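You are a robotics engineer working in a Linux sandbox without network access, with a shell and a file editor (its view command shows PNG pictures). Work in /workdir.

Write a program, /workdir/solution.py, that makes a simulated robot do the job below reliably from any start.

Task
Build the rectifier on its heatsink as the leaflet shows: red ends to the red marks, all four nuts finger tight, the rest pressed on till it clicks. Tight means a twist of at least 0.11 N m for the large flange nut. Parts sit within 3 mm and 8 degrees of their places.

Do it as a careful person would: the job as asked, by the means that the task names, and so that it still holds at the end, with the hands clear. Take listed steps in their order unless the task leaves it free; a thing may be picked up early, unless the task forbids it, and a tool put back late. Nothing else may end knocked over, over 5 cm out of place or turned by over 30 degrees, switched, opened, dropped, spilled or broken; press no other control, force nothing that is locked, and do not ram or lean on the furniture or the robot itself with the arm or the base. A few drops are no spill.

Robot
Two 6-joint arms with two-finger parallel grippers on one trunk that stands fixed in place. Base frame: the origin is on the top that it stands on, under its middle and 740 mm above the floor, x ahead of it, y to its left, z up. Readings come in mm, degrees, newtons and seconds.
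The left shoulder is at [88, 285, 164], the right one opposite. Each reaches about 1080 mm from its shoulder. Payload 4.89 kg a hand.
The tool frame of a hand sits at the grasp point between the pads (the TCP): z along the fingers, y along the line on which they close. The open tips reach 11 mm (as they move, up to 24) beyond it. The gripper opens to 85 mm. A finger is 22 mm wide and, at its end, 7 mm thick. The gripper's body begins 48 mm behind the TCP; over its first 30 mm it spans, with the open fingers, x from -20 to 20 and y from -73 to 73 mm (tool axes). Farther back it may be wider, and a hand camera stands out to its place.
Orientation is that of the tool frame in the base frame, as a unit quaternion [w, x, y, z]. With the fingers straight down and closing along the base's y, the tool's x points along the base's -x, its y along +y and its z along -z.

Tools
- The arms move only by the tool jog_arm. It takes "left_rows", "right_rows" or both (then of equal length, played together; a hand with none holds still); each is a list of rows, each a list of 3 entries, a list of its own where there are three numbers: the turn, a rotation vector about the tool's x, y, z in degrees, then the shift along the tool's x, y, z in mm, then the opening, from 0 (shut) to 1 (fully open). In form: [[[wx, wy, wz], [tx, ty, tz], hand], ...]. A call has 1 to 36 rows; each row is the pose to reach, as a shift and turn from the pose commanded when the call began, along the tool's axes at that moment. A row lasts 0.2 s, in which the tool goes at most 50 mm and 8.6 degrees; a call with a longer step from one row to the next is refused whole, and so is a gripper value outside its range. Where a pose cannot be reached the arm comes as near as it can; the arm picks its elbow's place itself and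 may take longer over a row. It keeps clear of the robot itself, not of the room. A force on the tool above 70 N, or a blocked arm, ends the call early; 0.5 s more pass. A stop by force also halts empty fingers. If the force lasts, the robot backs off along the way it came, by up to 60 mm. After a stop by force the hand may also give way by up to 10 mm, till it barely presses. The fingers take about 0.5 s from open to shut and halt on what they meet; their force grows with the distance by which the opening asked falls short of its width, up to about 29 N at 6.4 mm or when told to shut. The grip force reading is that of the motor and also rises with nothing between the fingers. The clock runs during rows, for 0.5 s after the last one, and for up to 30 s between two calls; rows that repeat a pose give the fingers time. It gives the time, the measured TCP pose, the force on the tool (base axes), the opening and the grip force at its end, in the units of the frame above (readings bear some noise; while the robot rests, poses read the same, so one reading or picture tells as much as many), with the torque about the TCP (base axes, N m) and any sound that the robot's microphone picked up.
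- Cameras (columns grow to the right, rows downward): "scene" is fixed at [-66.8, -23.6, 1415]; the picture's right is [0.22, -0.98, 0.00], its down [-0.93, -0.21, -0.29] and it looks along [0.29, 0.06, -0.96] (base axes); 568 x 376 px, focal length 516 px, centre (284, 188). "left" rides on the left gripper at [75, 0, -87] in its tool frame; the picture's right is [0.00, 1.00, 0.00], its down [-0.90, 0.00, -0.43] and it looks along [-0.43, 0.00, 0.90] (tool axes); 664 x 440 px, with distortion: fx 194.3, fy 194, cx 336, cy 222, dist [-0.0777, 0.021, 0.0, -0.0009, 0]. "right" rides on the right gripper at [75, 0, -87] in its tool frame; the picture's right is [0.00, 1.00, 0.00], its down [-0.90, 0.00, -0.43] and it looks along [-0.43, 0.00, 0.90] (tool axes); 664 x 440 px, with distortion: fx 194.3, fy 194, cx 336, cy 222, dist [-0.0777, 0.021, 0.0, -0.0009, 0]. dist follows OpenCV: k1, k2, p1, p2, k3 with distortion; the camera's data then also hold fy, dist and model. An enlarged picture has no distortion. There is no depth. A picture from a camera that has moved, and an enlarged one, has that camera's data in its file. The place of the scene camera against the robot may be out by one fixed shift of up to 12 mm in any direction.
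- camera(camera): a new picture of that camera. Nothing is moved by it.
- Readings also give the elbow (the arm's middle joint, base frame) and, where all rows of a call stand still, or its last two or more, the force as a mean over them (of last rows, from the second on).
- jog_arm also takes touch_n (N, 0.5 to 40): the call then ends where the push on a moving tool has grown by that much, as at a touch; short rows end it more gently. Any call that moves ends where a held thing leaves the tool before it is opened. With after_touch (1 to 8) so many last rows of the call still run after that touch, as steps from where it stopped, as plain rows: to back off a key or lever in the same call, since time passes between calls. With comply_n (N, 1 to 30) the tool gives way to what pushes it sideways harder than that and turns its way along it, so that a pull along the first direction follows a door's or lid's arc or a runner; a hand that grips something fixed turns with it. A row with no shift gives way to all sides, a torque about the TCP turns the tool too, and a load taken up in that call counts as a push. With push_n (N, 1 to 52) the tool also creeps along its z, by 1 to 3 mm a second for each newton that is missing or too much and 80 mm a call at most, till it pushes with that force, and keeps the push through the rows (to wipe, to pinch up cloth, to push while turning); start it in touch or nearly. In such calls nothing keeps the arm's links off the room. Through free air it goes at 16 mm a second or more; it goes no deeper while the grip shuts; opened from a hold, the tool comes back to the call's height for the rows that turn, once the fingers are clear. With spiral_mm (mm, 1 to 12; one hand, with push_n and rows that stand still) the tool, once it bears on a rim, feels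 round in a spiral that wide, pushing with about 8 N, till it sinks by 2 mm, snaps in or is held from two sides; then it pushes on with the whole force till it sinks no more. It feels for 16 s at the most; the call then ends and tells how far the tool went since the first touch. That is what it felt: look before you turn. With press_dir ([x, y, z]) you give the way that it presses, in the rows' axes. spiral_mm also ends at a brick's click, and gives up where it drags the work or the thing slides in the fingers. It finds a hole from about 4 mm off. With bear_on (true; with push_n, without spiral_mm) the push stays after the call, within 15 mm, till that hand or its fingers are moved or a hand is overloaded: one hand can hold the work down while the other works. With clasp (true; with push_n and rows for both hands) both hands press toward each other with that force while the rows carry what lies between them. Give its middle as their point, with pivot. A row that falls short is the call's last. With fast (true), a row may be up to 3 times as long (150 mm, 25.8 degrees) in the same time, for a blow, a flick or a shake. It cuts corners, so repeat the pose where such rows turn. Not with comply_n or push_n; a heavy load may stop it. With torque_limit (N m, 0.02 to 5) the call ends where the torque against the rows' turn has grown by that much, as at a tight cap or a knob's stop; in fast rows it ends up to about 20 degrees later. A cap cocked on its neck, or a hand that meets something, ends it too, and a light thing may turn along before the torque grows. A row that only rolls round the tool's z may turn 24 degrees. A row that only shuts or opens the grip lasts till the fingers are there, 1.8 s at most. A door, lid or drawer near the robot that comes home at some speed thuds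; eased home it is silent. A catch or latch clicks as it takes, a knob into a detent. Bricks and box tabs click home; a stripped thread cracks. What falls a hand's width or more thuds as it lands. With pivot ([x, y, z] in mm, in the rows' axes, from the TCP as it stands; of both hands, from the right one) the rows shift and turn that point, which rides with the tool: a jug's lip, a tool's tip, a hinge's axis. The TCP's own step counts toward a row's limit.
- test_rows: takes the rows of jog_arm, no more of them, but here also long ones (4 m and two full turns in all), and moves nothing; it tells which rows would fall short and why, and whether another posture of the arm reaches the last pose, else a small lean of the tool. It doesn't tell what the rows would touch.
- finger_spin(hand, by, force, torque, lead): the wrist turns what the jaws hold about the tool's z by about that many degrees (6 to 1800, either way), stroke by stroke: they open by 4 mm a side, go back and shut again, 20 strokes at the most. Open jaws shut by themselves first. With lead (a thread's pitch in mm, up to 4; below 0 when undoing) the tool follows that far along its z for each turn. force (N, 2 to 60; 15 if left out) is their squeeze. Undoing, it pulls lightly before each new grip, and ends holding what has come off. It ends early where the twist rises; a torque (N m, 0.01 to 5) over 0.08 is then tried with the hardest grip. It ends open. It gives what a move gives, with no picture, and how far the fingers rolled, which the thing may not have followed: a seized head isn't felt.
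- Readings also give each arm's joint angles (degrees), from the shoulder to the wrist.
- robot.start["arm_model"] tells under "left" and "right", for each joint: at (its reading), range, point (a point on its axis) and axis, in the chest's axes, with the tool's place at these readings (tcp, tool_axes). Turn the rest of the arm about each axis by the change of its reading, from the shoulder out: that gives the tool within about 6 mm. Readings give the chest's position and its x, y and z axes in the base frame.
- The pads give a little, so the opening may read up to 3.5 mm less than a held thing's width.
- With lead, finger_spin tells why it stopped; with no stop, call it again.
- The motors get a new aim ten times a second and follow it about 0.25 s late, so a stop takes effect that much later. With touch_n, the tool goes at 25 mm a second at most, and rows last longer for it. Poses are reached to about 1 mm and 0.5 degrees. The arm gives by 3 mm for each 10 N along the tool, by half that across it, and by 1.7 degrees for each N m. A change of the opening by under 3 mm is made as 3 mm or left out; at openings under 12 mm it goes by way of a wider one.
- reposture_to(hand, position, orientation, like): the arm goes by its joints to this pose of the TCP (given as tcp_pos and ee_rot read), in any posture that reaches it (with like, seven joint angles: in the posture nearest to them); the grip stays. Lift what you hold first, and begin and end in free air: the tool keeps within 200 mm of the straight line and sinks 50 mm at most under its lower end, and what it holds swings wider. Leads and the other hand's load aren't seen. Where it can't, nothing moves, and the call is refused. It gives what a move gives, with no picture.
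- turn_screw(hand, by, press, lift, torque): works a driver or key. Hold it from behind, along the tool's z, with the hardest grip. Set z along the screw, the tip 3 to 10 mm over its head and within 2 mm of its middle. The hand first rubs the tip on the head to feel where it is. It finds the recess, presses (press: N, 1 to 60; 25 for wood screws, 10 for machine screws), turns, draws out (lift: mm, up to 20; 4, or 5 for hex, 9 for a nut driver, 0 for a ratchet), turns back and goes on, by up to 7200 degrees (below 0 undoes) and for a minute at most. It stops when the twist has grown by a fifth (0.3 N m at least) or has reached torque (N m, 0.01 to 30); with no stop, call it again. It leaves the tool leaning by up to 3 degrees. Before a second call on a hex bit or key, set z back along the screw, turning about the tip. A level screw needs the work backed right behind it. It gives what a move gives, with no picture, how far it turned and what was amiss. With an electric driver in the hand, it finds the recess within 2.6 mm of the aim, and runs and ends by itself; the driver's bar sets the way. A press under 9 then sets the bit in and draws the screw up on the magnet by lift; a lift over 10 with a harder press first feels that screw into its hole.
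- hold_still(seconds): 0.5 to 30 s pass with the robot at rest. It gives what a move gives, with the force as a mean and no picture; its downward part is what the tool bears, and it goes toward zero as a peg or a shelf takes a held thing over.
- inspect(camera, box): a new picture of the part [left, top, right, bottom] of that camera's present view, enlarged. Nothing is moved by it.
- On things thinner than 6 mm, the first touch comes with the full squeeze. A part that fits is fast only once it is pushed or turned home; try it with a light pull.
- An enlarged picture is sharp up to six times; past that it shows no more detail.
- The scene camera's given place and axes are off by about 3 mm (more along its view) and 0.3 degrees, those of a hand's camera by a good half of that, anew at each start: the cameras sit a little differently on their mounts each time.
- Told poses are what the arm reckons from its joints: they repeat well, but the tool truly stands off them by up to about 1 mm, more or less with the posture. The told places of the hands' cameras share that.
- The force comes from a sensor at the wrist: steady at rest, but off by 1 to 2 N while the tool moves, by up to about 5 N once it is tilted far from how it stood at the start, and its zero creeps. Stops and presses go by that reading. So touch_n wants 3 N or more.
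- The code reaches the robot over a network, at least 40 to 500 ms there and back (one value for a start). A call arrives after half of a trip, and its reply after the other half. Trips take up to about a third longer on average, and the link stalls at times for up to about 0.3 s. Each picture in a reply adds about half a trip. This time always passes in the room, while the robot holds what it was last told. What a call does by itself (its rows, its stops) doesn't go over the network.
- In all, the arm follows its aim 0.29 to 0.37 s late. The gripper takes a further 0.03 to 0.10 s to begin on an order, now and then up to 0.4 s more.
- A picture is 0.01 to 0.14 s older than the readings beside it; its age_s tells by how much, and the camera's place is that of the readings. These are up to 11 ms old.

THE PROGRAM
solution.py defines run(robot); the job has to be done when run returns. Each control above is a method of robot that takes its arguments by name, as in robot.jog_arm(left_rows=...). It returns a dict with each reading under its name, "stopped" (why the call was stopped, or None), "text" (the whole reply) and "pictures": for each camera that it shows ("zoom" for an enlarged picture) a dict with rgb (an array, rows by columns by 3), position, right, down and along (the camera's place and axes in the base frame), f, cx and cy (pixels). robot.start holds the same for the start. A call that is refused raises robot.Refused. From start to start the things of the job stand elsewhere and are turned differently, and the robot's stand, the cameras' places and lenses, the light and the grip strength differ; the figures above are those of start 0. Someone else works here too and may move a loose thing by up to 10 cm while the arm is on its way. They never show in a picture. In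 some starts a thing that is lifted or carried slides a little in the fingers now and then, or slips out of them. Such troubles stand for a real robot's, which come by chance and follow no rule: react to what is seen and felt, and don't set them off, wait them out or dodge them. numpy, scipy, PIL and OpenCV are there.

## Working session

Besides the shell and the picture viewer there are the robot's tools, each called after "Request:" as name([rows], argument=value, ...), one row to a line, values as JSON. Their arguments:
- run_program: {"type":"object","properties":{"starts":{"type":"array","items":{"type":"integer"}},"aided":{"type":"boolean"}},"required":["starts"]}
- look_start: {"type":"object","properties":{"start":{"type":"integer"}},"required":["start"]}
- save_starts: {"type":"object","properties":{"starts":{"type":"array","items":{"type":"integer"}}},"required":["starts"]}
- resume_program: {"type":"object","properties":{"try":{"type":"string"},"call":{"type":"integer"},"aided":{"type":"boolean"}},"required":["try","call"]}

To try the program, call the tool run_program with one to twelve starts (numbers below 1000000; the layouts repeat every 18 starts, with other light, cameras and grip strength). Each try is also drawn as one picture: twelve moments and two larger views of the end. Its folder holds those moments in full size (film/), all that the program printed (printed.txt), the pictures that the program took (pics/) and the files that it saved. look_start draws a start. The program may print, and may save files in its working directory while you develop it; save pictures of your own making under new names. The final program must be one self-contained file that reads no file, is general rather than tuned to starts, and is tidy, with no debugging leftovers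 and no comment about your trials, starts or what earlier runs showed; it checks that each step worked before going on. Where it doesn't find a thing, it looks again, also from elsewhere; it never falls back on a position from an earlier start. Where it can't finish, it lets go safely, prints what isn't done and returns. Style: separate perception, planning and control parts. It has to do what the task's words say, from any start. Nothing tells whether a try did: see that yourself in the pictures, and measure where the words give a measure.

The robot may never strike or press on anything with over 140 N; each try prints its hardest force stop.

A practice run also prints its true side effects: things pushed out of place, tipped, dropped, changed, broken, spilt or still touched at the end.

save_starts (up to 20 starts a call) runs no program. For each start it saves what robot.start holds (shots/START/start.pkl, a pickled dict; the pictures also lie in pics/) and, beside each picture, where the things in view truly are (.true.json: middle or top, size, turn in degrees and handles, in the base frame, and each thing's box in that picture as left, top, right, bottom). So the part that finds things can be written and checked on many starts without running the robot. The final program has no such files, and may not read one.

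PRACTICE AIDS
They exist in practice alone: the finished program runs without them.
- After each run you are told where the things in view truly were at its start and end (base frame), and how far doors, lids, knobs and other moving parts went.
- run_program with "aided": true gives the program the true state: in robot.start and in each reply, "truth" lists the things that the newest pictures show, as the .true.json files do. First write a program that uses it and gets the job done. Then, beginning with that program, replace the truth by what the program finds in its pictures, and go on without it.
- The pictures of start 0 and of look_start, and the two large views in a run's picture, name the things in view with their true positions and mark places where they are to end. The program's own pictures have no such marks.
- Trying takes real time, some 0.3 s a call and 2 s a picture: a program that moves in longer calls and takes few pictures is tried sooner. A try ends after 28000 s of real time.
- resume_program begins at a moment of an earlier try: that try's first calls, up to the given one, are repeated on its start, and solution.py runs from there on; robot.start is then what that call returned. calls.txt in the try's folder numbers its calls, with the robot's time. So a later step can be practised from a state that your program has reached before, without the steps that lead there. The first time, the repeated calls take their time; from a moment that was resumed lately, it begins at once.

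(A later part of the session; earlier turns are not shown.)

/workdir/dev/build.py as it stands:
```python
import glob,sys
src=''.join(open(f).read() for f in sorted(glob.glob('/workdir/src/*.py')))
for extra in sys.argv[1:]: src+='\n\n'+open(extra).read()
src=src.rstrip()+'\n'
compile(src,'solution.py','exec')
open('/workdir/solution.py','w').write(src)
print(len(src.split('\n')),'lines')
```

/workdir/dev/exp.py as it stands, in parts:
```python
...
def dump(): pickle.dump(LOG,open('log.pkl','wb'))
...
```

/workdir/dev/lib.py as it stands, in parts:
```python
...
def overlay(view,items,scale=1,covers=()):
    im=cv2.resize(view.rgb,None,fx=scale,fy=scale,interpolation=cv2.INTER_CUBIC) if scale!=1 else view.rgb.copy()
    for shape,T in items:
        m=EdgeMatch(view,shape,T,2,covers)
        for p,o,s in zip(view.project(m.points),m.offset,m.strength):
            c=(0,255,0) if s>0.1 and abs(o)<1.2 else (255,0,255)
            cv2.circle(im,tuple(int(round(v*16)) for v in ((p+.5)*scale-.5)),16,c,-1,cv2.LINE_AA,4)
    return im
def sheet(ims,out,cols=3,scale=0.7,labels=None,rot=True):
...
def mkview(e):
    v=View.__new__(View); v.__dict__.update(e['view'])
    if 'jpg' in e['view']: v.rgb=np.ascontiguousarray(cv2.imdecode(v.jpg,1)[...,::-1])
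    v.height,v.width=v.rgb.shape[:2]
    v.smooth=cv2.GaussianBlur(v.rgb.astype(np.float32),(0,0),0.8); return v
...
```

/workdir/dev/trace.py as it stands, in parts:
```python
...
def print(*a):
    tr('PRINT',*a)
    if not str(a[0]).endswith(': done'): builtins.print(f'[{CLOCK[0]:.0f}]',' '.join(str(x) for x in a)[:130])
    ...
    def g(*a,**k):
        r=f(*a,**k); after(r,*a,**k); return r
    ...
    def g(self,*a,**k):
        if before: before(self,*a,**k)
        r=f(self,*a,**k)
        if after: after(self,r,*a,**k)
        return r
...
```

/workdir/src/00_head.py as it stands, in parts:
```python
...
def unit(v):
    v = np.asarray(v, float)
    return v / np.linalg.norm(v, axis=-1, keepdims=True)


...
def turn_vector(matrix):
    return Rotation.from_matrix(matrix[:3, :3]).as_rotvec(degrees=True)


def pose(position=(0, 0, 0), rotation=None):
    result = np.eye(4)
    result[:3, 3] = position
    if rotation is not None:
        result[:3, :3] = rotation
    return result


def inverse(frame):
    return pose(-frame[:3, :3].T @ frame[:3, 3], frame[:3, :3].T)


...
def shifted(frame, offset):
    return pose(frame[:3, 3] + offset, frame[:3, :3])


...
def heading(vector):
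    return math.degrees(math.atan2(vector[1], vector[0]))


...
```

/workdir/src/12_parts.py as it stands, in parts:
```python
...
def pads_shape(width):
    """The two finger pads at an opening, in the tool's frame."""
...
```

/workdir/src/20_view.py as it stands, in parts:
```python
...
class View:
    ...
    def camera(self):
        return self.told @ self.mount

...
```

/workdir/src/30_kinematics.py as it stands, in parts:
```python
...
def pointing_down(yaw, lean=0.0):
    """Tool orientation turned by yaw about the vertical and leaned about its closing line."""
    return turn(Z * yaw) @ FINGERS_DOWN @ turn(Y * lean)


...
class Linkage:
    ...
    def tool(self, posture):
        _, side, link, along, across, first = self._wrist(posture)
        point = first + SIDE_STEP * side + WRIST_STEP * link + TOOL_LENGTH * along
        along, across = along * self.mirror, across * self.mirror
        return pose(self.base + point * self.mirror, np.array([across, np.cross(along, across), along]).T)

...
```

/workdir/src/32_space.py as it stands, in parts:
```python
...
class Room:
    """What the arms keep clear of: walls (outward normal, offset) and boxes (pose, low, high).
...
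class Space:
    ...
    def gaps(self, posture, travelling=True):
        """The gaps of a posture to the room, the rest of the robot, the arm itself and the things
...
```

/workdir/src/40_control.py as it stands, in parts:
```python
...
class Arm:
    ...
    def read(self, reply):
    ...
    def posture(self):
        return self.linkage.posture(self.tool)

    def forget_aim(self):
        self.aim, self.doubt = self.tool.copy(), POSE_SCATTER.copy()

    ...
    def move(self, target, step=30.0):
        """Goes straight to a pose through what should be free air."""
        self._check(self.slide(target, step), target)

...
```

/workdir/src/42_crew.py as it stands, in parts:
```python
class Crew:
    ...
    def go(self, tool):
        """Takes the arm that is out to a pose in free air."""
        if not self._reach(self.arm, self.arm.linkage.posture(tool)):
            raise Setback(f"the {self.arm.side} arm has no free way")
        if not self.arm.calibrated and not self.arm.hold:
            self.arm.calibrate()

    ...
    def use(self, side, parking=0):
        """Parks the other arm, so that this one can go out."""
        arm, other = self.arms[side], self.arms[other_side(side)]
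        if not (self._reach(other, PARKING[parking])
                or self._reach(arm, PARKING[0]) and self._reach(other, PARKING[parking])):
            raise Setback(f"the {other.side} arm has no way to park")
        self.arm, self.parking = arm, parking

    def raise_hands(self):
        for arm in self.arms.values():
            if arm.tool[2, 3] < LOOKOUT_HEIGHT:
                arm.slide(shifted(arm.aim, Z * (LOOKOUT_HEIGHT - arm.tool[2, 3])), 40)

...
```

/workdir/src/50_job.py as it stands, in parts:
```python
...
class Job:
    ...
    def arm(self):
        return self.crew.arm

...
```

```bash
cd /workdir; grep -n -A28 "== attempt terminal boot" runs/018_start10/trace.txt | cut -c1-200 | head -40; echo; grep -E "held" runs/018_start10/trace.txt | cut -c1-120 | awk '{print $4,$5,$6,$7,$8,$9,$10,$11}' | paste - - - | head -20; cat dev/lib.py | head -110
```

```text
171:[ 920.4] == attempt terminal boot after call 252
172-[ 920.4] move terminal boot terminal boot [216.14, -244.62, 13.76] right park 0 grip 0 open 44 cost 1.7 lean 0 final
173-[ 924.7]  examine 92 terminal boot [216.14, -244.62, 13.76] (0.91, ([0.08, -0.16, 0.21], [0.03, 0.04, -0.55]), 'up', [0.0, -0.0, 1.0])
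174-[ 924.7] move terminal boot terminal boot [216.22, -244.78, 13.97] right park 0 grip 0 open 44 cost 1.2 lean 0 final
175-[ 926.4]  lying 93 0.86 ([-0.31, 0.05, 0.41], [0.0, 0.0, -0.0])
176-[ 930.0]   #258 jog_arm r 6 {'touch_n': 7.0} [216.4, -245.1, 44.1] F [-1.2, 0.3, 0.6] w 44.5  right hand out of reach, approached as far as the arm can: row 5 (row 5: the arm would meet the robot'
177-[ 933.4]  held 94 0.81 ([0.05, 0.63, 0.37], [-0.16, 0.05, -0.0])
178-[ 936.1]  work 95 0.75 1439 ([-0.14, -0.16, 0.11], [-0.11, -0.16, 0.02]) [313.57, 23.94, 45.63]
179-[ 936.1]  held 96 0.77 ([0.1, -0.08, -0.01], [-0.18, 0.22, -0.11])
180-[ 936.1] PRINT terminal boot: the terminal boot has slid in the fingers
181-[ 943.6]   #267 jog_arm r 8 {'touch_n': 4.0} [334.3, -134.9, 43.7] F [-1.1, 0.6, 1.7] w 27.9 stopped in row 8 (right hand): the force on the tool changed by as much as was asked; the 
182:[ 946.6] == attempt terminal boot after call 269
183-[ 946.6] move terminal boot terminal boot [333.86, -135.21, 13.14] right park 0 grip 0 open 44 cost 0.4 lean 0 final
184-[ 948.5]  examine 97 terminal boot [333.86, -135.21, 13.14] (0.85, ([-0.08, 0.91, 0.84], [0.03, 0.02, 0.1]), 'up', [0.0, 0.0, 1.0])
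185-[ 948.5] move terminal boot terminal boot [333.78, -134.3, 13.98] right park 0 grip 0 open 44 cost 0.4 lean 0 final
186-[ 950.3]  lying 98 0.93 ([0.16, -0.34, 0.26], [-0.01, 0.01, 0.09])
187-[ 954.1]   #275 jog_arm r 6 {'touch_n': 7.0} [334.2, -135.0, 33.1] F [-1.5, 0.3, 0.4] w 43.9 
188-[ 957.5]  held 99 0.77 ([-0.3, 0.4, 0.19], [0.04, 0.23, -0.28])
189-[ 960.2]  work 100 0.75 1375 ([0.16, -0.02, -0.13], [-0.06, -0.13, -0.0]) [313.73, 23.91, 45.5]
190-[ 960.2]  held 101 0.9 ([-0.03, 0.16, 2.67], [-0.15, 0.4, 0.16])
191-[ 963.2]  held 102 0.93 ([0.15, -0.05, -0.34], [-0.1, -0.0, -0.01])
192-[ 963.2]  work 102 0.79 1010 ([-0.08, -0.35, 0.25], [0.03, -0.11, 0.0]) [313.66, 23.57, 45.75]
193-[ 975.5]   #286 jog_arm r 3 {'push_n': 28.0, 'spiral_mm': 3} [293.4, -62.2, 124.4] F [-0.5, 1.4, 1.3] w 27.9 stopped in row 3 (right hand): it sank and bears again, or is held from two sides; the 
194-[ 978.3] PRINT terminal boot: done
195-[ 978.3] == attempt current sensor after call 288
196-[ 978.3] move current sensor current sensor [330.9, -286.25, 8.49] right park 0 grip 0 open 54 cost 0.7 lean 0 final
197-[ 982.5]  examine 103 current sensor [330.9, -286.25, 8.49] (0.93, ([-0.38, 0.8, -0.06], [0.01, -0.04, -0.15]), 'up', [-0.0, -0.0, 1.0])
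198-[ 982.5] move current sensor current sensor [330.52, -285.45, 8.44] right park 0 grip 0 open 54 cost 0.2 lean 0 final
199-[ 984.6]  lying 104 0.84 ([0.32, 0.0, -0.09], [0.01, 0.04, 0.02])
200-[ 988.3]   #294 jog_arm r 5 {'touch_n': 7.0} [331.2, -285.2, 25.7] F [-1.3, 0.2, 0.7] w 54.1 
201-[ 991.9]  held 105 0.67 ([0.01, 0.13, 0.05], [-0.0, 0.13, 0.23])
202-[ 997.6]  work 106 0.75 1769 ([-0.01, 0.52, 0.04], [-0.03, 0.02, 0.03]) [313.65, 24.08, 45.79]
203-[ 997.6]  held 107 0.65 ([-0.07, 0.32, -0.16], [0.05, -0.0, 0.01])
204-[1000.7]  held 108 0.79 ([-0.46, -0.11, 0.14], [-0.02, 0.05, 0.06])
205-[1000.7]  work 108 0.82 512 ([0.09, -0.38, 0.17], [-0.02, 0.03, -0.11]) [313.74, 23.7, 45.95]
206-[1013.2]   #305 jog_arm r 3 {'push_n': 28.0, 'spiral_mm': 3} [335.0, 109.9, 115.6] F [-1.2, 0.3, 1.1] w 38.1 stopped in row 3 (right hand): it sank and bears again, or is held from two sides; the 
207-[1015.9] PRINT current sensor: done

25 0.69 ([0.18, -0.22, 0.27], [-0.05, 0.59, 0.15])	27 0.69 ([-0.43, 0.75, -0.23], [-0.01, 0.15, -0.07])	28 0.71 ([0.22, -0.23, 0.16], [-0.12, 0.03, -0.01])
jog_arm r 3 {'push_n': 28.0, 'spiral_mm': 3} [313.7,	34 0.74 ([0.0, -0.09, 0.23], [-0.0, 0.27, 0.04])	36 0.78 ([-0.46, 0.16, -0.12], [-0.11, 0.14, -0.0])
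37 0.78 ([0.4, -0.22, -0.0], [0.01, -0.17, -0.04])	jog_arm l 3 {'push_n': 28.0, 'spiral_mm': 3} [314.1,	40 0.69 ([-0.07, 0.16, -0.37], [-0.24, -0.03, 0.03])
42 0.66 ([-0.27, 0.32, 0.37], [-0.1, -0.04, -0.06])	43 0.65 ([0.45, -0.24, 0.03], [-0.06, -0.04, 0.01])	jog_arm l 3 {'push_n': 28.0, 'spiral_mm': 3} [278.6,
46 0.77 ([-0.06, 0.41, 0.33], [-0.11, -0.56, 0.01])	48 0.75 ([-0.49, -0.52, 0.21], [-0.04, -0.02, -0.0])	49 0.76 ([-0.08, 0.01, 0.22], [-0.03, 0.04, -0.02])
jog_arm l 3 {'push_n': 28.0, 'spiral_mm': 3} [349.6,	52 0.88 ([-0.13, 0.32, 0.33], [0.27, 0.25, 0.15])	54 0.87 ([0.16, 0.05, -0.42], [0.04, -0.13, -0.04])
55 0.87 ([0.55, -0.09, 0.36], [0.09, -0.11, 0.03])	59 0.86 ([-0.2, 0.25, 0.53], [0.02, 0.04, 0.14])	61 0.88 ([-0.39, 0.03, 0.29], [0.04, 0.01, 0.11])
62 0.88 ([0.2, 0.28, 0.04], [0.05, -0.0, 0.01])	66 0.91 ([-0.42, -0.01, -0.32], [-0.05, -0.09, 0.09])	68 0.91 ([0.09, -0.16, 0.07], [-0.01, 0.05, 0.05])
69 0.88 ([0.34, 0.16, 0.1], [0.01, 0.07, 0.03])	73 0.85 ([0.1, 0.14, -0.12], [-0.1, 0.08, 0.04])	75 0.88 ([0.15, 0.28, 0.0], [-0.15, 0.15, -0.01])
76 0.9 ([-0.22, -0.35, 0.12], [-0.06, 0.12, 0.03])	80 0.95 ([0.23, -0.07, 0.23], [0.01, 0.0, 0.02])	82 0.95 ([0.01, -0.31, -0.0], [0.05, 0.11, 0.0])
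83 0.92 ([-0.08, 0.61, 0.03], [0.05, 0.16, 0.02])	87 0.93 ([-0.21, 0.1, 0.01], [-0.03, -0.03, 0.08])	89 0.9 ([0.33, 0.08, 0.12], [0.01, -0.03, 0.03])
90 0.92 ([-0.17, -0.05, -0.27], [-0.02, 0.06, 0.04])	94 0.81 ([0.05, 0.63, 0.37], [-0.16, 0.05, -0.0])	96 0.77 ([0.1, -0.08, -0.01], [-0.18, 0.22, -0.11])
99 0.77 ([-0.3, 0.4, 0.19], [0.04, 0.23, -0.28])	101 0.9 ([-0.03, 0.16, 2.67], [-0.15, 0.4, 0.16])	102 0.93 ([0.15, -0.05, -0.34], [-0.1, -0.0, -0.01])
jog_arm r 3 {'push_n': 28.0, 'spiral_mm': 3} [293.4,	105 0.67 ([0.01, 0.13, 0.05], [-0.0, 0.13, 0.23])	107 0.65 ([-0.07, 0.32, -0.16], [0.05, -0.0, 0.01])
0.79 ([-0.46, -0.11, 0.14], [-0.02, 0.05, 0.06]) 	r 3 {'push_n': 28.0, 'spiral_mm': 3} [335.0, 109.9,	
import glob,pickle,json,sys,time
from PIL import Image
for _f in sorted(glob.glob('/workdir/src/*.py')):
    exec(compile(open(_f).read(),_f,'exec'))
np.set_printoptions(precision=2,suppress=True,linewidth=200)
def overlay(view,items,scale=1,covers=()):
    im=cv2.resize(view.rgb,None,fx=scale,fy=scale,interpolation=cv2.INTER_CUBIC) if scale!=1 else view.rgb.copy()
    for shape,T in items:
        m=EdgeMatch(view,shape,T,2,covers)
        for p,o,s in zip(view.project(m.points),m.offset,m.strength):
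            c=(0,255,0) if s>0.1 and abs(o)<1.2 else (255,0,255)
            cv2.circle(im,tuple(int(round(v*16)) for v in ((p+.5)*scale-.5)),16,c,-1,cv2.LINE_AA,4)
    return im
def sheet(ims,out,cols=3,scale=0.7,labels=None,rot=True):
    from PIL import ImageDraw
    w,h=int(664*scale),int(441*scale)
    W=Image.new('RGB',(w*cols,h*((len(ims)+cols-1)//cols)))
    for k,p in enumerate(ims):
        im=Image.fromarray(p)
        if rot: im=im.rotate(180)
        s=min(w/im.width,h/im.height); im=im.resize((int(im.width*s),int(im.height*s)),Image.LANCZOS)
        ImageDraw.Draw(im).text((3,3),str(labels[k]) if labels else str(k),fill=(255,255,0))
        W.paste(im,((k%cols)*w,(k//cols)*h))
    W.save('/workdir/v/'+out)
def loadpic(path):
    p=json.load(open(path[:-4]+'.json')); p['rgb']=np.array(Image.open(path).convert('RGB')); return p
def flat(x,y,yaw,z=0): return pose((x,y,z),turn((0,0,yaw)))
def bundle(groups,mount=None,reaches=(14,10,8,6,5,4,3,3,2,2,2),free_mount=True,view_sigma=0.3,verbose=True):
    """groups: list of dict(make=fn(params)->Shape, params=dict, fixed=set, pose=T, views=[View], sig=6 sigmas)"""
    mount=np.eye(4) if mount is None else mount
    for g in groups:
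        g.setdefault('p0',dict(g['params'])); g.setdefault('T0',g['pose'].copy())
        for v in g['views']:
            if not hasattr(v,'told0'): v.told0=v.told.copy()
    for it,reach in enumerate(reaches):
        rows=[];n=6;off=[]
        for g in groups:
            g['keys']=[k for k in g['params'] if k not in g.get('fixed',())] if it>=g.get('wait',2) else []
            off.append(n); n+=6+len(g['keys'])+3*len(g['views'])
        H=np.zeros((n,n)); b=np.zeros(n)
        ms=np.array([1.7]*3+[.17]*3) if free_mount else np.full(6,1e-4)
        H[:6,:6]+=np.diag(1/ms**2)
        if free_mount: b[:6]-=np.r_[mount[:3,3],turn_vector(mount)]/ms**2
        for g,o in zip(groups,off):
            sh=g['make'](g['params']); g['shape']=sh; K=g['keys']; T=g['pose']
            D=[]
            for k in K:
                q=dict(g['params']); q[k]+=0.01
                dc=(g['make'](q).corners-sh.corners)/0.01
                D.append((dc[sh.start]*(1-sh.share[:,None])+dc[sh.end]*sh.share[:,None])@T[:3,:3].T)
            sig=np.array(g.get('sig',[3,3,.7,.1,.1,3])); e=np.r_[T[:3,3]-g['T0'][:3,3],turn_vector(T[:3,:3]@g['T0'][:3,:3].T)]
            H[o:o+6,o:o+6]+=np.diag(1/sig**2); b[o:o+6]-=e/sig**2
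            for j,k in enumerate(K):
                H[o+6+j,o+6+j]+=1/1.0**2; b[o+6+j]-=(g['params'][k]-g['p0'][k])/1.0**2
            g['res']=[]
            for vi,v in enumerate(g['views']):
                v.mount=mount; m=EdgeMatch(v,sh,T,reach); ov=o+6+len(K)+3*vi
                H[ov:ov+3,ov:ov+3]+=np.eye(3)/view_sigma**2; b[ov:ov+3]-=(v.told[:3,3]-v.told0[:3,3])/view_sigma**2
                if not m.count: continue
                J=np.zeros((m.count,n)); J[:,:6]=m.mount_jacobian(); Jp=m.pose_jacobian(T[:3,3]); J[:,o:o+6]=Jp; J[:,ov:ov+3]=-Jp[:,:3]
                for j in range(len(K)): J[:,o+6+j]=(Jp[:,:3]*D[j][m.index]).sum(1)
                w=m.weights(reach)/max(1,reach/2)**2*0.3
                H+=J.T@(J*w[:,None]); b+=J.T@(w*m.offset)
                g['res'].append(round(float(((np.abs(m.offset)<1)&(m.strength>0.1)).mean()),2))
        x=np.linalg.solve(H,b); C=np.sqrt(np.diag(np.linalg.inv(H)))
        mount=mount@pose(x[:3],turn(x[3:6]))
        for g,o in zip(groups,off):
            g['pose']=nudged(g['pose'],x[o:o+6],g['pose'][:3,3]); K=g['keys']
            g['sd']={k:C[o+6+j] for j,k in enumerate(K)}
            for j,k in enumerate(K): g['params'][k]+=x[o+6+j]
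            for vi,v in enumerate(g['views']):
                ov=o+6+len(K)+3*vi; v.told=shifted(v.told,x[ov:ov+3]); v.mount=mount
    if verbose:
        print('mount',mount[:3,3],turn_vector(mount))
        for g in groups:
            print(g.get('name'),g['pose'][:3,3],turn_vector(g['pose']),g['res'])
            print('   ',', '.join(f"{k}={g['params'][k]:.2f}({g['sd'].get(k,0):.2f})" for k in g['params']))
            if verbose>1: print('    view shifts',[list((v.told[:3,3]-v.told0[:3,3]).round(1).tolist()) for v in g['views']])
    return mount
def ortho(view,T,z,xr,yr,res=0.2):
    Xg,Yg=np.meshgrid(np.arange(xr[0],xr[1],res),np.arange(yr[1],yr[0],-res))
    P=apply(T,np.stack([Xg,Yg,np.full_like(Xg,z)],-1))
    im=cv2.remap(view.rgb,view.project(P).astype('f4'),None,cv2.INTER_LINEAR)
    for k in range(int(np.ceil(xr[0]/10))*10,int(xr[1])+1,10):
        c=int((k-xr[0])/res); cv2.line(im,(c,0),(c,8),(255,255,0)); cv2.putText(im,str(k),(c-8,20),0,0.33,(255,255,0))
    for k in range(int(np.ceil(yr[0]/10))*10,int(yr[1])+1,10):
        r=int((yr[1]-k)/res); cv2.line(im,(0,r),(8,r),(255,255,0)); cv2.putText(im,str(k),(10,r+4),0,0.33,(255,255,0))
    return im
def mkview(e):
    v=View.__new__(View); v.__dict__.update(e['view'])
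    if 'jpg' in e['view']: v.rgb=np.ascontiguousarray(cv2.imdecode(v.jpg,1)[...,::-1])
    v.height,v.width=v.rgb.shape[:2]
    v.smooth=cv2.GaussianBlur(v.rgb.astype(np.float32),(0,0),0.8); return v
def loadlog(run):
    return pickle.load(open(glob.glob(f'/workdir/runs/{run:03d}_*/log.pkl')[0],'rb'))
def kind_of(tag): return [k for k in KINDS if k.name in tag][0]
exec(open('/workdir/dev/truth.py').read().split("if __name__")[0])
def surveylog(s): return pickle.load(open(glob.glob(f'/workdir/runs/01[56]_start{s}/log.pkl')[0],'rb'))
def plans(s,res=0.7):
    L=surveylog(s); out=[]
    for k,y in ((0,-130),(7,330)):
        out.append(PlanView([mkview(e) for e in L[k:k+7]],np.array([-30,y-400.]),np.array([570,y+400.]),res))
    return out
def u8(a): return np.clip(a,0,255).astype(np.uint8)
def true_pose(t,kind):
    T=flat(0,0,t['yaw']); c=np.array(t['centre'],float); m=kind.shape.middle.copy(); 
    T[:3,3]=c-T[:3,:3]@m; T[2,3]=0 if c[2]<kind.shape.middle[2]+2 else T[2,3]
    return T
```

```bash
cd /workdir && grep -E "plan view|known|PRINT.*[^e]$|^\[.*move" runs/018_start2/trace.txt | cut -c1-330 | head -50
```

```text
[  25.1] plan view 3 right [275.1, -40.1, 389.7] 0 [  60. -420.] [540. 420.] 6
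[  25.1]  known blac0.81@489,233 red0.86@226,362 modu0.84@280,285 modu0.86@125,74 rest0.92@412,262 capa0.82@466,-16 sens0.86@153,-276 boot0.88@421,-164 nut0.90@316,194 nut0.90@142,-171 nut0.84@214,-189 nut0.82@265,-117 swit0.74@492,-69 leaflet False unseen 0.27
[  35.1] plan view 10 right [275.5, 25.7, 390.3] 0 [ -45. -435.] [735. 505.] 12
[  35.1]  known capa0.82@466,-16 red0.86@226,362 blac0.83@489,233 modu0.85@280,284 modu0.89@125,74 rest0.91@410,259 sens0.85@153,-276 boot0.85@421,-164 nut0.90@316,194 nut0.88@142,-171 nut0.85@215,-189 nut0.81@265,-117 swit0.73@491,-69 leaflet [533.22, 25.15] unseen 0.12
[  35.1] move first diode module diode module [280.36, 284.38, 18.2] right park 0 grip 0 open 50 cost 0.4 lean 0 final
[  51.8] move first diode module diode module [280.68, 285.28, 17.97] right park 0 grip 0 open 50 cost 0.4 lean 0 final
[  84.2] move second diode module diode module [125.33, 73.97, 18.21] left park 0 grip 0 open 50 cost 5.5 lean 0 final
[ 105.5] move second diode module diode module [126.49, 73.97, 15.7] left park 0 grip 0 open 50 cost 3.5 lean 0 final
[ 154.6] move snubber capacitor snubber capacitor [466.19, -15.53, 12.91] left park 0 grip 0 open 47 cost 1.0 lean 0 final
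[ 170.4] move snubber capacitor snubber capacitor [464.8, -15.48, 12.69] left park 0 grip 0 open 47 cost 0.7 lean 0 final
[ 215.7] move thermal switch thermal switch [491.29, -69.09, 9.65] left park 0 grip 0 open 32 cost 0.2 lean 0 final
[ 231.5] move thermal switch thermal switch [492.84, -67.06, 9.57] left park 0 grip 0 open 32 cost 0.2 lean 0 final
[ 276.8] move red link red sleeved link [225.74, 362.07, 21.13] left park 0 grip 0 open 19 cost 0.8 lean 0 final
[ 293.8] move red link red sleeved link [224.57, 361.66, 20.82] left park 0 grip 0 open 19 cost 0.6 lean 1 final
[ 334.7] move black link black sleeved link [488.73, 232.55, 21.12] left park 0 grip 0 open 19 cost 1.7 lean 0 final
[ 351.1] move black link black sleeved link [487.85, 234.54, 20.79] left park 0 grip 0 open 19 cost 1.4 lean 1 final
[ 395.6] move nut 1 large flange nut [214.55, -189.25, 5.51] left park 0 grip 5 open 31 cost 0.8 lean 0 final
[ 413.1] move nut 1 large flange nut [214.27, -189.17, 5.49] left park 0 grip 0 open 31 cost 0.3 lean 0 final
[ 577.8] move nut 2 large flange nut [315.85, 194.17, 5.49] left park 0 grip 2 open 31 cost 0.0 lean 0 final
[ 582.0] move nut 2 large flange nut [316.08, 195.03, 5.45] left park 0 grip 2 open 31 cost 0.1 lean 0 final
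[ 753.5] move nut 3 large flange nut [142.38, -170.67, 5.5] left park 0 grip 4 open 31 cost 0.2 lean 0 final
[ 758.4] move nut 3 large flange nut [142.33, -170.49, 5.5] left park 0 grip 4 open 31 cost 0.1 lean 0 final
[ 928.2] move nut 4 large flange nut [265.1, -117.0, 5.5] left park 0 grip 5 open 31 cost 0.3 lean 0 final
[ 932.1] move nut 4 large flange nut [265.61, -116.82, 5.48] left park 0 grip 5 open 31 cost 0.1 lean 0 final
[1102.8] move terminal boot terminal boot [421.04, -164.04, 13.76] left park 0 grip 0 open 44 cost 0.6 lean 0 final
[1107.3] move terminal boot terminal boot [420.67, -163.54, 14.01] left park 0 grip 0 open 44 cost 0.2 lean 0 final
[1142.2] move current sensor current sensor [152.81, -276.25, 8.5] left park 0 grip 0 open 54 cost 0.7 lean 0 final
[1145.1] move current sensor current sensor [153.06, -276.0, 8.52] left park 0 grip 0 open 54 cost 0.5 lean 0 final
```

```bash
cd /workdir && grep -E " mount" runs/018_start*/trace.txt | cut -c1-120; grep -h "out of reach" runs/018_start*/trace.txt | cut -c1-400; grep -rh "meet the robot" runs/018_start10/*.txt | head -3 | cut -c1-600
```

```text
runs/018_start1/trace.txt:[  12.9]  mount 0 [-0.4, 1.27, -0.7, 0.01, -0.07, 0.05] 0.93
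runs/018_start1/trace.txt:[  16.2]  mount 1 [-0.38, 1.19, -1.02, -0.0, -0.08, 0.06] 0.92
runs/018_start1/trace.txt:[  19.5]  mount 2 [-0.38, 1.32, -0.49, 0.02, -0.08, 0.05] 0.91
runs/018_start1/trace.txt:[ 125.6]  mount 35 [-0.32, -1.41, -1.2, 0.01, -0.02, 0.08] 0.92
runs/018_start1/trace.txt:[ 128.9]  mount 36 [-0.31, -1.53, -1.61, -0.0, -0.02, 0.08] 0.9
runs/018_start1/trace.txt:[ 132.2]  mount 37 [-0.29, -1.47, -1.21, 0.0, -0.03, 0.07] 0.9
runs/018_start10/trace.txt:[  13.8]  mount 0 [0.57, 0.94, 1.77, -0.02, -0.0, -0.05] 0.93
runs/018_start10/trace.txt:[  17.0]  mount 1 [0.57, 0.87, 1.4, -0.02, 0.0, -0.05] 0.94
runs/018_start10/trace.txt:[  20.2]  mount 2 [0.57, 0.64, 0.66, -0.04, 0.0, -0.05] 0.9
runs/018_start10/trace.txt:[  89.1]  mount 29 [0.32, 0.73, 1.46, -0.02, 0.05, -0.02] 0.91
runs/018_start10/trace.txt:[  92.7]  mount 30 [0.32, 0.79, 1.85, -0.01, 0.05, -0.02] 0.91
runs/018_start10/trace.txt:[  95.9]  mount 31 [0.33, 0.63, 1.27, -0.03, 0.06, -0.01] 0.89
runs/018_start2/trace.txt:[  15.5]  mount 0 [0.65, 0.53, -0.68, -0.01, 0.02, 0.02] 0.93
runs/018_start2/trace.txt:[  19.2]  mount 1 [0.66, 0.43, -1.26, -0.02, 0.02, 0.02] 0.93
runs/018_start2/trace.txt:[  22.8]  mount 2 [0.66, 0.61, -0.66, 0.0, 0.02, 0.03] 0.92
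runs/018_start2/trace.txt:[  95.8]  mount 29 [-1.4, 1.45, -1.78, -0.03, 0.02, 0.1] 0.87
runs/018_start2/trace.txt:[  99.4]  mount 30 [-0.66, -0.41, -4.09, -0.0, 0.02, 0.0] 0.33
runs/018_start2/trace.txt:[ 103.1]  mount 31 [-0.56, -1.13, -6.45, 0.0, -0.02, -0.04] 0.26
runs/018_start2/trace.txt:[ 111.0]  mount 33 [-1.45, 1.44, -1.65, -0.03, 0.02, 0.09] 0.87
runs/018_start2/trace.txt:[ 114.8]  mount 34 [-0.81, -0.72, -3.28, -0.0, 0.03, 0.01] 0.34
runs/018_start2/trace.txt:[ 118.4]  mount 35 [-0.35, -1.6, -1.66, 0.0, -0.03, -0.03] 0.22
runs/018_start2/trace.txt:[ 160.9]  mount 41 [-1.33, 0.24, -1.96, -0.03, 0.02, 0.1] 0.89
runs/018_start2/trace.txt:[ 164.6]  mount 42 [-0.56, -0.93, -6.03, -0.02, 0.0, 0.08] 0.5
runs/018_start2/trace.txt:[ 168.3]  mount 43 [-0.62, -1.66, -8.9, -0.01, 0.02, 0.08] 0.5
runs/018_start2/trace.txt:[ 174.1]  mount 45 [-1.36, 0.2, -1.92, -0.03, 0.02, 0.1] 0.89
runs/018_start2/trace.txt:[ 177.7]  mount 46 [-0.6, -0.88, -6.18, -0.01, 0.01, 0.08] 0.5
runs/018_start2/trace.txt:[ 181.4]  mount 47 [-0.61, -1.42, -7.74, -0.01, -0.02, 0.1] 0.5
runs/018_start2/trace.txt:[ 222.0]  mount 53 [-0.56, -0.93, 0.64, 0.01, 0.0, 0.04] 0.41
runs/018_start2/trace.txt:[ 225.6]  mount 54 [-1.21, 1.76, -0.89, -0.02, 0.02, 0.12] 0.9
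runs/018_start2/trace.txt:[ 229.2]  mount 55 [-0.42, 0.02, -7.36, -0.01, -0.02, 0.09] 0.49
runs/018_start2/trace.txt:[ 235.2]  mount 57 [-0.68, 0.1, 0.28, -0.01, -0.04, 0.04] 0.4
runs/018_start2/trace.txt:[ 238.9]  mount 58 [-1.2, 1.68, -0.93, -0.02, 0.02, 0.12] 0.9
runs/018_start2/trace.txt:[ 242.5]  mount 59 [-0.41, 0.03, -7.36, -0.01, -0.02, 0.09] 0.5
runs/018_start2/trace.txt:[ 284.4]  mount 65 [-1.14, 0.78, -1.17, -0.02, 0.02, 0.1] 0.91
runs/018_start2/trace.txt:[ 288.1]  mount 66 [-0.34, -0.26, -5.11, -0.02, -0.01, 0.08] 0.51
runs/018_start2/trace.txt:[ 291.8]  mount 67 [-0.33, -0.95, -7.52, -0.01, -0.02, 0.09] 0.5
runs/018_start2/trace.txt:[ 299.7]  mount 69 [-1.47, 0.75, -1.32, -0.02, 0.02, 0.1] 0.91
runs/018_start2/trace.txt:[ 303.3]  mount 70 [-0.45, -0.38, -5.29, -0.02, -0.01, 0.09] 0.51
runs/018_start2/trace.txt:[ 306.9]  mount 71 [-0.45, -1.0, -7.77, -0.01, -0.02, 0.09] 0.49
runs/018_start2/trace.txt:[ 341.8]  mount 78 [-1.15, 0.03, -4.42, -0.01, 0.0, -0.01] 0.44
runs/018_start2/trace.txt:[ 345.6]  mount 79 [-0.4, 0.84, -1.65, -0.02, 0.03, 0.06] 0.37
runs/018_start2/trace.txt:[ 349.1]  mount 80 [-0.41, 0.78, -2.08, -0.01, 0.03, 0.07] 0.4
runs/018_start2/trace.txt:[ 356.6]  mount 82 [-1.01, -0.21, -4.65, -0.02, 0.0, 0.07] 0.53
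runs/018_start2/trace.txt:[ 360.2]  mount 83 [-0.92, -0.74, -5.16, -0.0, -0.02, -0.06] 0.42
runs/018_start2/trace.txt:[ 363.9]  mount 84 [-0.24, 0.64, -1.94, -0.03, 0.04, 0.07] 0.4
runs/018_start2/trace.txt:[ 403.7]  mount 91 [-1.16, 1.32, -1.26, -0.03, 0.02, 0.12] 0.9
runs/018_start2/trace.txt:[ 407.4]  mount 92 [-1.16, 1.27, -1.38, -0.03, 0.02, 0.11] 0.89
runs/018_start2/trace.txt:[ 411.0]  mount 93 [-0.46, -1.34, -7.3, -0.0, 0.03, 0.02] 0.34
runs/018_start3/trace.txt:[  13.7]  mount 0 [-0.47, -1.78, -2.63, -0.01, -0.02, 0.03] 0.9
runs/018_start3/trace.txt:[  16.1]  mount 1 [-0.47, -1.91, -3.1, -0.03, -0.01, 0.02] 0.9
runs/018_start3/trace.txt:[  18.5]  mount 2 [-0.38, -1.85, -2.82, -0.02, -0.01, 0.02] 0.9
[ 930.0]   #258 jog_arm r 6 {'touch_n': 7.0} [216.4, -245.1, 44.1] F [-1.2, 0.3, 0.6] w 44.5  right hand out of reach, approached as far as the arm can: row 5 (row 5: the arm would meet the robot's body; short by 7.0 mm and 0.0 degrees)
[ 930.0]   #258 jog_arm r 6 {'touch_n': 7.0} [216.4, -245.1, 44.1] F [-1.2, 0.3, 0.6] w 44.5  right hand out of reach, approached as far as the arm can: row 5 (row 5: the arm would meet the robot's body; short by 7.0 mm and 0.0 degrees)
```

```bash
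cd /workdir && cat >> dev/lib.py <<'EOF'
def log_of(run,start): return pickle.load(open(glob.glob(f'/workdir/runs/{run:03d}_start{start}/log.pkl')[0],'rb'))
EOF
cat > dev/q1.py <<'EOF'
exec(open('/workdir/dev/lib.py').read())
L=log_of(18,2)
for k,e in enumerate(L):
    v=e['view']
    if 'pads' in e['tag'] and k<94 and k%2 or k in(36,37,38,39,40):
        r=inverse(v['tool'])@v['told']
        print(k,e['arm'],e['tag'],v['tool'][:3,3],r[:3,3],round(v['opening'],1),round(heading(-v['tool'][:3,0])))
ims=[]
for k in (29,41,30,54,78,91):
    v=mkview(L[k]); ims.append(overlay(v,[(pads_shape(v.opening),v.tool)]))
sheet(ims,'a.png',labels=[29,41,30,54,78,91],rot=False)
EOF
python3 dev/q1.py
```

```text
1 right pads  [275.1 -40.1 389.8] [ 75.3   -0.28 -87.2 ] 31.7 0
29 left pads  [126.6  75.   90.5] [ 75.41  -0.04 -87.02] 44.5 -127
31 left pads  [126.6  75.   90.4] [ 75.41  -0.04 -87.12] 20.3 -127
33 left pads  [126.9  73.4  88.5] [ 75.5    0.01 -87.2 ] 44.5 -127
35 left pads  [126.8  73.4  88.5] [ 75.55   0.09 -87.1 ] 20.3 -127
36 left lying  [126.9  73.8  57.9] [ 75.32  -0.39 -87.52] 50.4 -127
37 left held  [126.3  74.2  98.1] [ 75.56  -0.45 -88.1 ] 33.9 -127
38 left work  [316.2  60.5 127.2] [ 74.94   0.16 -87.04] 33.9 0
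39 left held  [316.2  60.5 127.2] [ 74.94   0.15 -87.14] 33.9 0
40 left held work  [314.1  61.3  91.9] [ 74.96   0.1  -87.31] 33.9 0
41 left pads  [466.2 -15.5  95.6] [ 74.3   -0.12 -87.46] 44.5 52
43 left pads  [466.2 -15.5  95.5] [ 74.31  -0.1  -87.55] 20.3 52
45 left pads  [466.2 -15.5  95.4] [ 74.31  -0.09 -87.55] 44.5 52
47 left pads  [466.2 -15.5  95.3] [ 74.24  -0.02 -87.55] 20.0 52
53 left pads  [491.4 -69.1  93.2] [ 75.71  -0.11 -87.15] 43.5 -89
55 left pads  [491.4 -69.   93.2] [ 75.61  -0.21 -87.15] 19.5 -89
57 left pads  [491.4 -69.   93.1] [ 75.61  -0.22 -87.15] 43.5 -89
59 left pads  [491.4 -69.   93.1] [ 75.62  -0.22 -87.14] 19.5 -89
65 left pads  [290.4 345.7 103.5] [ 74.79  -0.31 -87.5 ] 44.5 76
67 left pads  [290.4 345.7 103.4] [ 74.8   -0.3  -87.59] 20.3 76
69 left pads  [289.  345.8 105.4] [ 74.7    0.02 -87.37] 44.5 77
71 left pads  [288.4 346.6 105.5] [ 74.63  -0.18 -87.39] 20.3 77
79 left pads  [478.4 166.5 104.9] [ 74.84   0.5  -87.23] 32.0 -9
83 left pads  [478.4 168.8 104.6] [ 74.77   0.33 -87.45] 32.0 -9
91 left pads  [ 214.4 -189.3   88.1] [ 75.35  -0.27 -87.29] 44.0 -125
93 left pads  [ 214.4 -189.3   88.1] [ 75.35  -0.27 -87.29] 20.0 -125
```

View /workdir/v/a.png

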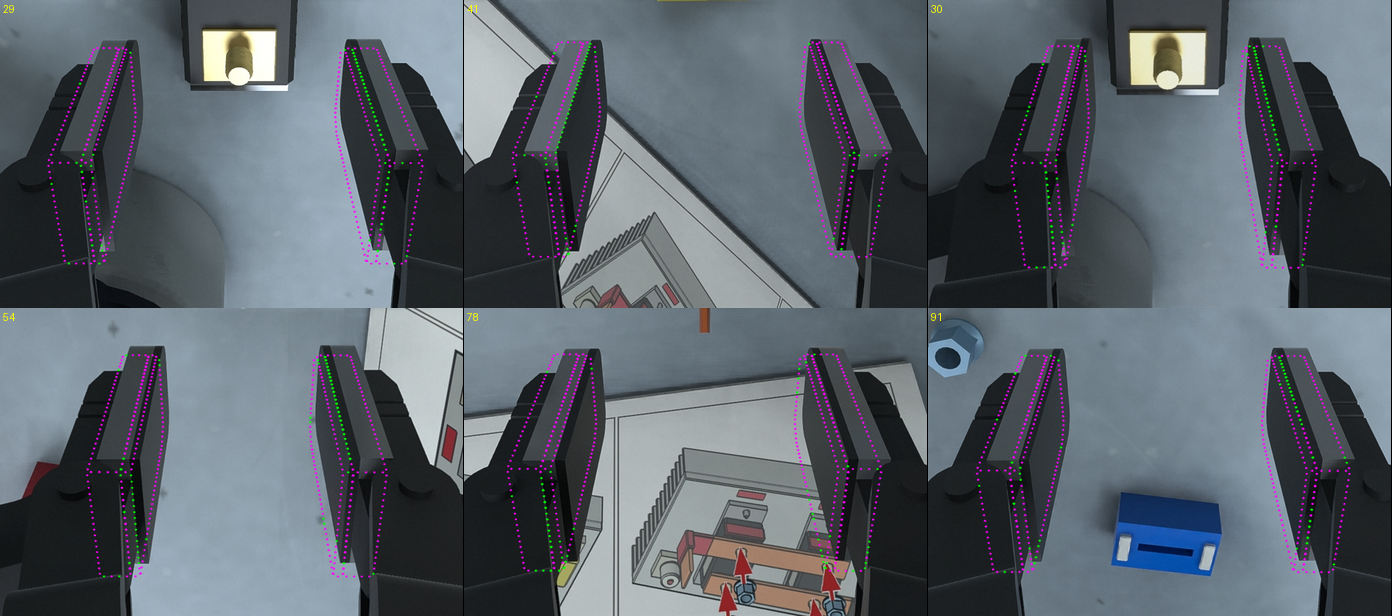

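```bash
cd /workdir && cat > dev/x1.py <<'EOF'
def HOOK(job):
    crew=job.crew; crew.raise_hands(); crew.use('right'); arm=crew.arm; arm.calibrated=True
    home=pose((330,-120,390),pointing_down(0)); crew.go(home)
    seed=int(abs(job.crew.arms['left'].lens.told[0,3]*1000+job.arm.robot.start['right_tcp_pos'][1]*77))%100000
    rng=np.random.default_rng(seed); out=[]
    # pose noise
    robot=arm.robot; rec=[]
    for k in range(24):
        d=rng.uniform(-12,12,3)
        r=robot.jog_arm(right_rows=[[[0,0,0],d.tolist(),1.0]]); p=robot.camera(camera='right'); pic=p['pictures']['right']
        rec.append((d,r['right_tcp_pos'],r['right_ee_rot'],p.get('right_tcp_pos'),p.get('right_ee_rot'),pic['position'],pic['right'],pic['along']))
    arm.read(r); arm.forget_aim(); arm.move(home)
    space=crew.space(); lk=arm.linkage; p0=lk.posture(arm.aim); n=0
    free=Room([(X,5000)],[(pose((4000,0,0)),(0,0,0),(1,1,1))],(pose((4000,0,0)),(0,0,0),(1,1,1))); space.room=free
    while n<330:
        c=lk.base[:2] if rng.random()<0.7 else np.zeros(2)
        a=rng.uniform(-60,130) if c.any() else rng.uniform(-100,100); rad=rng.uniform(110,380) if c.any() else rng.uniform(70,260)
        xy=c+rad*np.array([math.cos(math.radians(a)),math.sin(math.radians(a))])
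        R=pointing_down(rng.uniform(-180,180),0 if rng.random()<0.6 else rng.uniform(-45,45))
        goal=pose((*xy,rng.uniform(22,45)),R); g=space.gaps(lk.posture(goal),False)[1:4]
        if not (-35<g.min()<45): continue
        away=unit(np.r_[xy-c,0]); ok=False
        for dx,dz in ((0,120),(50,80),(100,80),(150,80)):
            hov=shifted(goal,away*dx+Z*dz)
            if space.gaps(lk.posture(hov),False)[1:4].min()>max(30,g.min()+5): ok=True; break
        if not ok: continue
        hp=lk.posture(hov); ps=[p0+(hp-p0)*s for s in np.linspace(0,1,13)[1:]]
        if min(space.gaps(p,False)[1:4].min() for p in ps)<25: continue
        poses=[lk.tool(p) for p in ps]+[shifted(hov,(goal[:3,3]-hov[:3,3])*s) for s in np.linspace(0,1,21)[1:]]
        rows=[[turn_vector(inverse(arm.aim)@t).tolist(),(inverse(arm.aim)@t)[:3,3].tolist(),0.45] for t in poses]
        try: text=robot.test_rows(right_rows=rows)['text']
        except robot.Refused as e: text='REFUSED '+str(e)
        out.append((poses,text)); n+=1
    pickle.dump(dict(rec=rec,out=out,model=robot.start['arm_model'],chest=robot.start['chest position'],other=crew.arms['left'].posture),open('x1.pkl','wb'))
EOF
python3 dev/build.py dev/trace.py dev/x1.py
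```

```text
2372 lines
```

Request:
run_program(starts=[10,1])

```text
start 10: the program ran to its end; ended at 158 s after 383 calls; force stops 0; side effects: none; picture: runs/019_start10/film.png
truly, at the start (base frame, mm): red sleeved link middle [178.0, 293.0, 21.0], turned 0.0 degrees; black sleeved link middle [421.0, 340.0, 21.0], turned 167.0 degrees; diode module middle [414.0, 164.0, 18.0], turned -88.0 degrees; large flange nut middle [312.0, -156.0, 6.0], turned -114.0 degrees; large flange nut middle [172.0, -118.0, 6.0], turned 30.0 degrees; diode module middle [390.0, 432.0, 18.0], turned -88.0 degrees; large flange nut middle [449.0, -107.0, 6.0], turned 113.0 degrees; large flange nut middle [491.0, -331.0, 6.0], turned -115.0 degrees; terminal boot middle [217.0, -244.0, 14.0], turned -100.0 degrees; current sensor middle [332.0, -286.0, 9.0], turned 151.0 degrees; thermal switch middle [402.0, -152.0, 10.0], turned -97.0 degrees; snubber capacitor middle [454.0, -231.0, 13.0], turned 106.0 degrees; leaflet middle [613.0, 32.0, 133.0], turned -92.0 degrees; vent grille middle [415.0, -600.0, 8.0], turned -87.0 degrees; amp meter middle [330.0, -550.0, 12.0], turned -96.0 degrees; link rest middle [331.0, 333.0, 7.0], turned -98.0 degrees
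truly, at the end (base frame, mm): red sleeved link middle [178.0, 293.0, 21.0], turned 0.0 degrees; black sleeved link middle [421.0, 340.0, 21.0], turned 167.0 degrees; diode module middle [414.0, 164.0, 18.0], turned -88.0 degrees; large flange nut middle [312.0, -156.0, 6.0], turned -114.0 degrees; large flange nut middle [172.0, -118.0, 6.0], turned 30.0 degrees; diode module middle [390.0, 432.0, 18.0], turned -88.0 degrees; large flange nut middle [449.0, -107.0, 6.0], turned 113.0 degrees; large flange nut middle [491.0, -331.0, 6.0], turned -115.0 degrees; terminal boot middle [217.0, -244.0, 14.0], turned -100.0 degrees; current sensor middle [332.0, -286.0, 9.0], turned 151.0 degrees; thermal switch middle [402.0, -152.0, 10.0], turned -97.0 degrees; snubber capacitor middle [454.0, -231.0, 13.0], turned 106.0 degrees; finned heatsink middle [315.0, 25.0, 33.0], turned -90.0 degrees; leaflet middle [613.0, 32.0, 133.0], turned -92.0 degrees

start 1: the program ran to its end; ended at 168 s after 383 calls; force stops 0; side effects: none; picture: runs/019_start1/film.png
truly, at the start (base frame, mm): red sleeved link middle [450.0, 380.0, 21.0], turned -165.0 degrees; black sleeved link middle [460.0, 41.0, 21.0], turned -52.0 degrees; diode module middle [164.0, -39.0, 18.0], turned 166.0 degrees; large flange nut middle [316.0, -302.0, 6.0], turned 135.0 degrees; large flange nut middle [383.0, -271.0, 6.0], turned 64.0 degrees; diode module middle [273.0, 334.0, 18.0], turned -24.0 degrees; large flange nut middle [308.0, 171.0, 6.0], turned 85.0 degrees; large flange nut middle [476.0, -224.0, 6.0], turned 20.0 degrees; terminal boot middle [357.0, -179.0, 14.0], turned -108.0 degrees; current sensor middle [159.0, -273.0, 9.0], turned -101.0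 degrees; thermal switch middle [264.0, -257.0, 10.0], turned -146.0 degrees; snubber capacitor middle [217.0, -295.0, 13.0], turned -173.0 degrees; leaflet middle [629.0, 3.0, 133.0], turned -90.0 degrees; link rest middle [410.0, 260.0, 7.0], turned -90.0 degrees; finned heatsink middle [315.0, 25.0, 33.0], turned -90.0 degrees
truly, at the end (base frame, mm): red sleeved link middle [450.0, 380.0, 21.0], turned -165.0 degrees; black sleeved link middle [460.0, 41.0, 21.0], turned -52.0 degrees; diode module middle [164.0, -39.0, 18.0], turned 166.0 degrees; large flange nut middle [316.0, -302.0, 6.0], turned 135.0 degrees; large flange nut middle [383.0, -271.0, 6.0], turned 64.0 degrees; diode module middle [273.0, 334.0, 18.0], turned -24.0 degrees; large flange nut middle [308.0, 171.0, 6.0], turned 85.0 degrees; large flange nut middle [476.0, -224.0, 6.0], turned 20.0 degrees; terminal boot middle [357.0, -179.0, 14.0], turned -108.0 degrees; current sensor middle [159.0, -273.0, 9.0], turned -101.0 degrees; thermal switch middle [264.0, -257.0, 10.0], turned -146.0 degrees; snubber capacitor middle [217.0, -295.0, 13.0], turned -173.0 degrees; finned heatsink middle [315.0, 25.0, 33.0], turned -90.0 degrees; leaflet middle [629.0, 3.0, 133.0], turned -90.0 degrees
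```

```bash
cd /workdir && cat > dev/q2.py <<'EOF'
exec(open('/workdir/dev/lib.py').read())
import collections
for s in (10,1):
    D=pickle.load(open(f'/workdir/runs/019_start{s}/x1.pkl','rb'))
    rec=D['rec']; cmd=np.cumsum([r[0] for r in rec],0)*[-1,1,-1]
    A=np.array([r[1] for r in rec]); C=np.array([r[5] for r in rec])
    def res(P):
        M=np.c_[cmd,np.ones(len(cmd))]; return (P-M@np.linalg.lstsq(M,P,rcond=None)[0]).std(0)
    print('tcp',res(A),'cam',res(C),'diff',(A-C).std(0),(C-A).mean(0), 'second', rec[0][3],rec[0][1])
    print('rot tcp',np.degrees(2*np.array([r[2] for r in rec]).std(0)),'cam',np.degrees(np.array([r[6] for r in rec]).std(0)),np.degrees(np.array([r[7] for r in rec]).std(0)))
    print(rec[0][5:],rec[0][2])
    c=collections.Counter(re.sub(r'[\d.]+','N',t)[:230] for _,t in D['out'])
    for t,n in c.most_common(8): print(n,t)
print([t for _,t in D['out'] if 'short' in t][:2])
EOF
python3 dev/q2.py
```

```text
tcp [0.27 0.32 0.28] cam [0.25 0.25 0.18] diff [0.21 0.17 0.14] [-75.02  -0.09  87.17] second None [333.6, -132.1, 386.0]
rot tcp [0.05 0.   0.   0.06] cam [0.01 0.   0.01] [0.01 0.01 0.01]
(array([ 258.4, -132.3,  473. ]), array([-0.,  1., -0.]), array([ 0.43,  0.  , -0.9 ])) [-0.001, -0.001, 1.0, 0.0]
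164 every row is in reach
11 right hand would fall short: row N, N, N, N, N, N, N, N, N, N, N, N, N, N, N, N, N, N, N, N, N, N, N (row N: joint N at its end (N is at the shoulder); short by N mm and N degrees; another posture of the arm reaches the last pose)
11 right hand would fall short: row N, N (row N: the arm would meet the robot's body; short by N mm and N degrees; no clear posture reaches the last pose from here; it does with the tool turned by [-N, -N, N] degrees about the base a
8 right hand would fall short: row N (row N: the arm would meet the robot's body; short by N mm and N degrees; no clear posture reaches the last pose from here; it does with the tool turned by [-N, N, N] degrees about the base axes)
8 right hand would fall short: row N, N, N, N, N, N, N, N, N, N, N, N, N, N, N, N, N, N, N, N, N (row N: joint N at its end (N is at the shoulder); short by N mm and N degrees; another posture of the arm reaches the last pose)
8 right hand would fall short: row N, N, N, N, N, N, N, N, N, N, N, N, N, N, N, N, N, N, N, N, N, N (row N: joint N at its end (N is at the shoulder); short by N mm and N degrees; another posture of the arm reaches the last pose)
8 right hand would fall short: row N, N, N, N, N, N, N, N, N, N, N, N, N, N, N, N, N, N, N, N, N, N (row N: joint N at its end (N is at the shoulder); short by N mm and N degrees; no clear posture reaches the last pose from here; it
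5 right hand would fall short: row N, N, N, N (row N: the arm would meet the robot's body; short by N mm and N degrees; no clear posture reaches the last pose from here; it does with the tool turned by [-N, -N, N] degrees about the 
tcp [0.28 0.18 0.3 ] cam [0.28 0.2  0.29] diff [0.21 0.15 0.13] [-75.04  -0.02  86.99] second None [341.3, -129.4, 394.7]
rot tcp [0.06 0.   0.   0.02] cam [0.01 0.   0.01] [0.01 0.01 0.01]
(array([ 266.3, -129.3,  481.5]), array([-0.,  1., -0.]), array([ 0.43, -0.  , -0.9 ])) [0.0, 0.0, 1.0, 0.0]
172 every row is in reach
8 right hand would fall short: row N, N, N, N, N, N, N, N, N, N, N, N, N, N, N, N, N, N, N, N, N (row N: joint N at its end (N is at the shoulder); short by N mm and N degrees; another posture of the arm reaches the last pose)
7 right hand would fall short: row N, N, N, N, N, N, N, N, N, N, N, N, N, N, N, N, N, N, N, N, N, N, N (row N: joint N at its end (N is at the shoulder); short by N mm and N degrees; another posture of the arm reaches the last pose)
6 right hand would fall short: row N, N (row N: the arm would meet the robot's body; short by N mm and N degrees; no clear posture reaches the last pose from here; it does with the tool turned by [-N, N, N] degrees about the base ax
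6 right hand would fall short: row N, N, N (row N: the arm would meet the robot's body; short by N mm and N degrees; no clear posture reaches the last pose from here; it does with the tool turned by [N, N, N] degrees about the base 
5 right hand would fall short: row N, N, N, N, N, N, N, N, N, N, N, N, N, N, N, N, N, N, N, N, N, N (row N: joint N at its end (N is at the shoulder); short by N mm and N degrees; another posture of the arm reaches the last pose)
5 right hand would fall short: row N, N, N, N, N, N, N, N, N, N, N, N, N, N, N, N, N, N, N, N, N (row N: joint N at its end (N is at the shoulder); short by N mm and N degrees; no clear posture reaches the last pose from here; it do
5 right hand would fall short: row N, N, N, N, N, N, N, N, N, N, N, N, N (row N: the arm would meet the robot's body; short by N mm and N degrees; no clear posture reaches the last pose from here; it does with the tool turned by [-N
["right hand would fall short: row 15, 16, 17, 18, 19, 20, 21, 22, 23, 24, 25, 26, 27, 28, 29, 30, 31, 32 (row 15: the arm would meet the robot's body; short by 8.0 mm and 0.0 degrees; no clear posture reaches the last pose from here; it does with the tool turned by [-11.0, 10.0, 0.0] degrees about the base axes)", "right hand would fall short: row 25, 26, 27, 28, 29, 30, 31, 32 (row 25: the arm would meet the robot's body; short by 6.0 mm and 0.0 degrees; no clear posture reaches the last pose from here; it does with the tool turned by [8.0, 7.0, 10.0] degrees about the base axes)"]
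```

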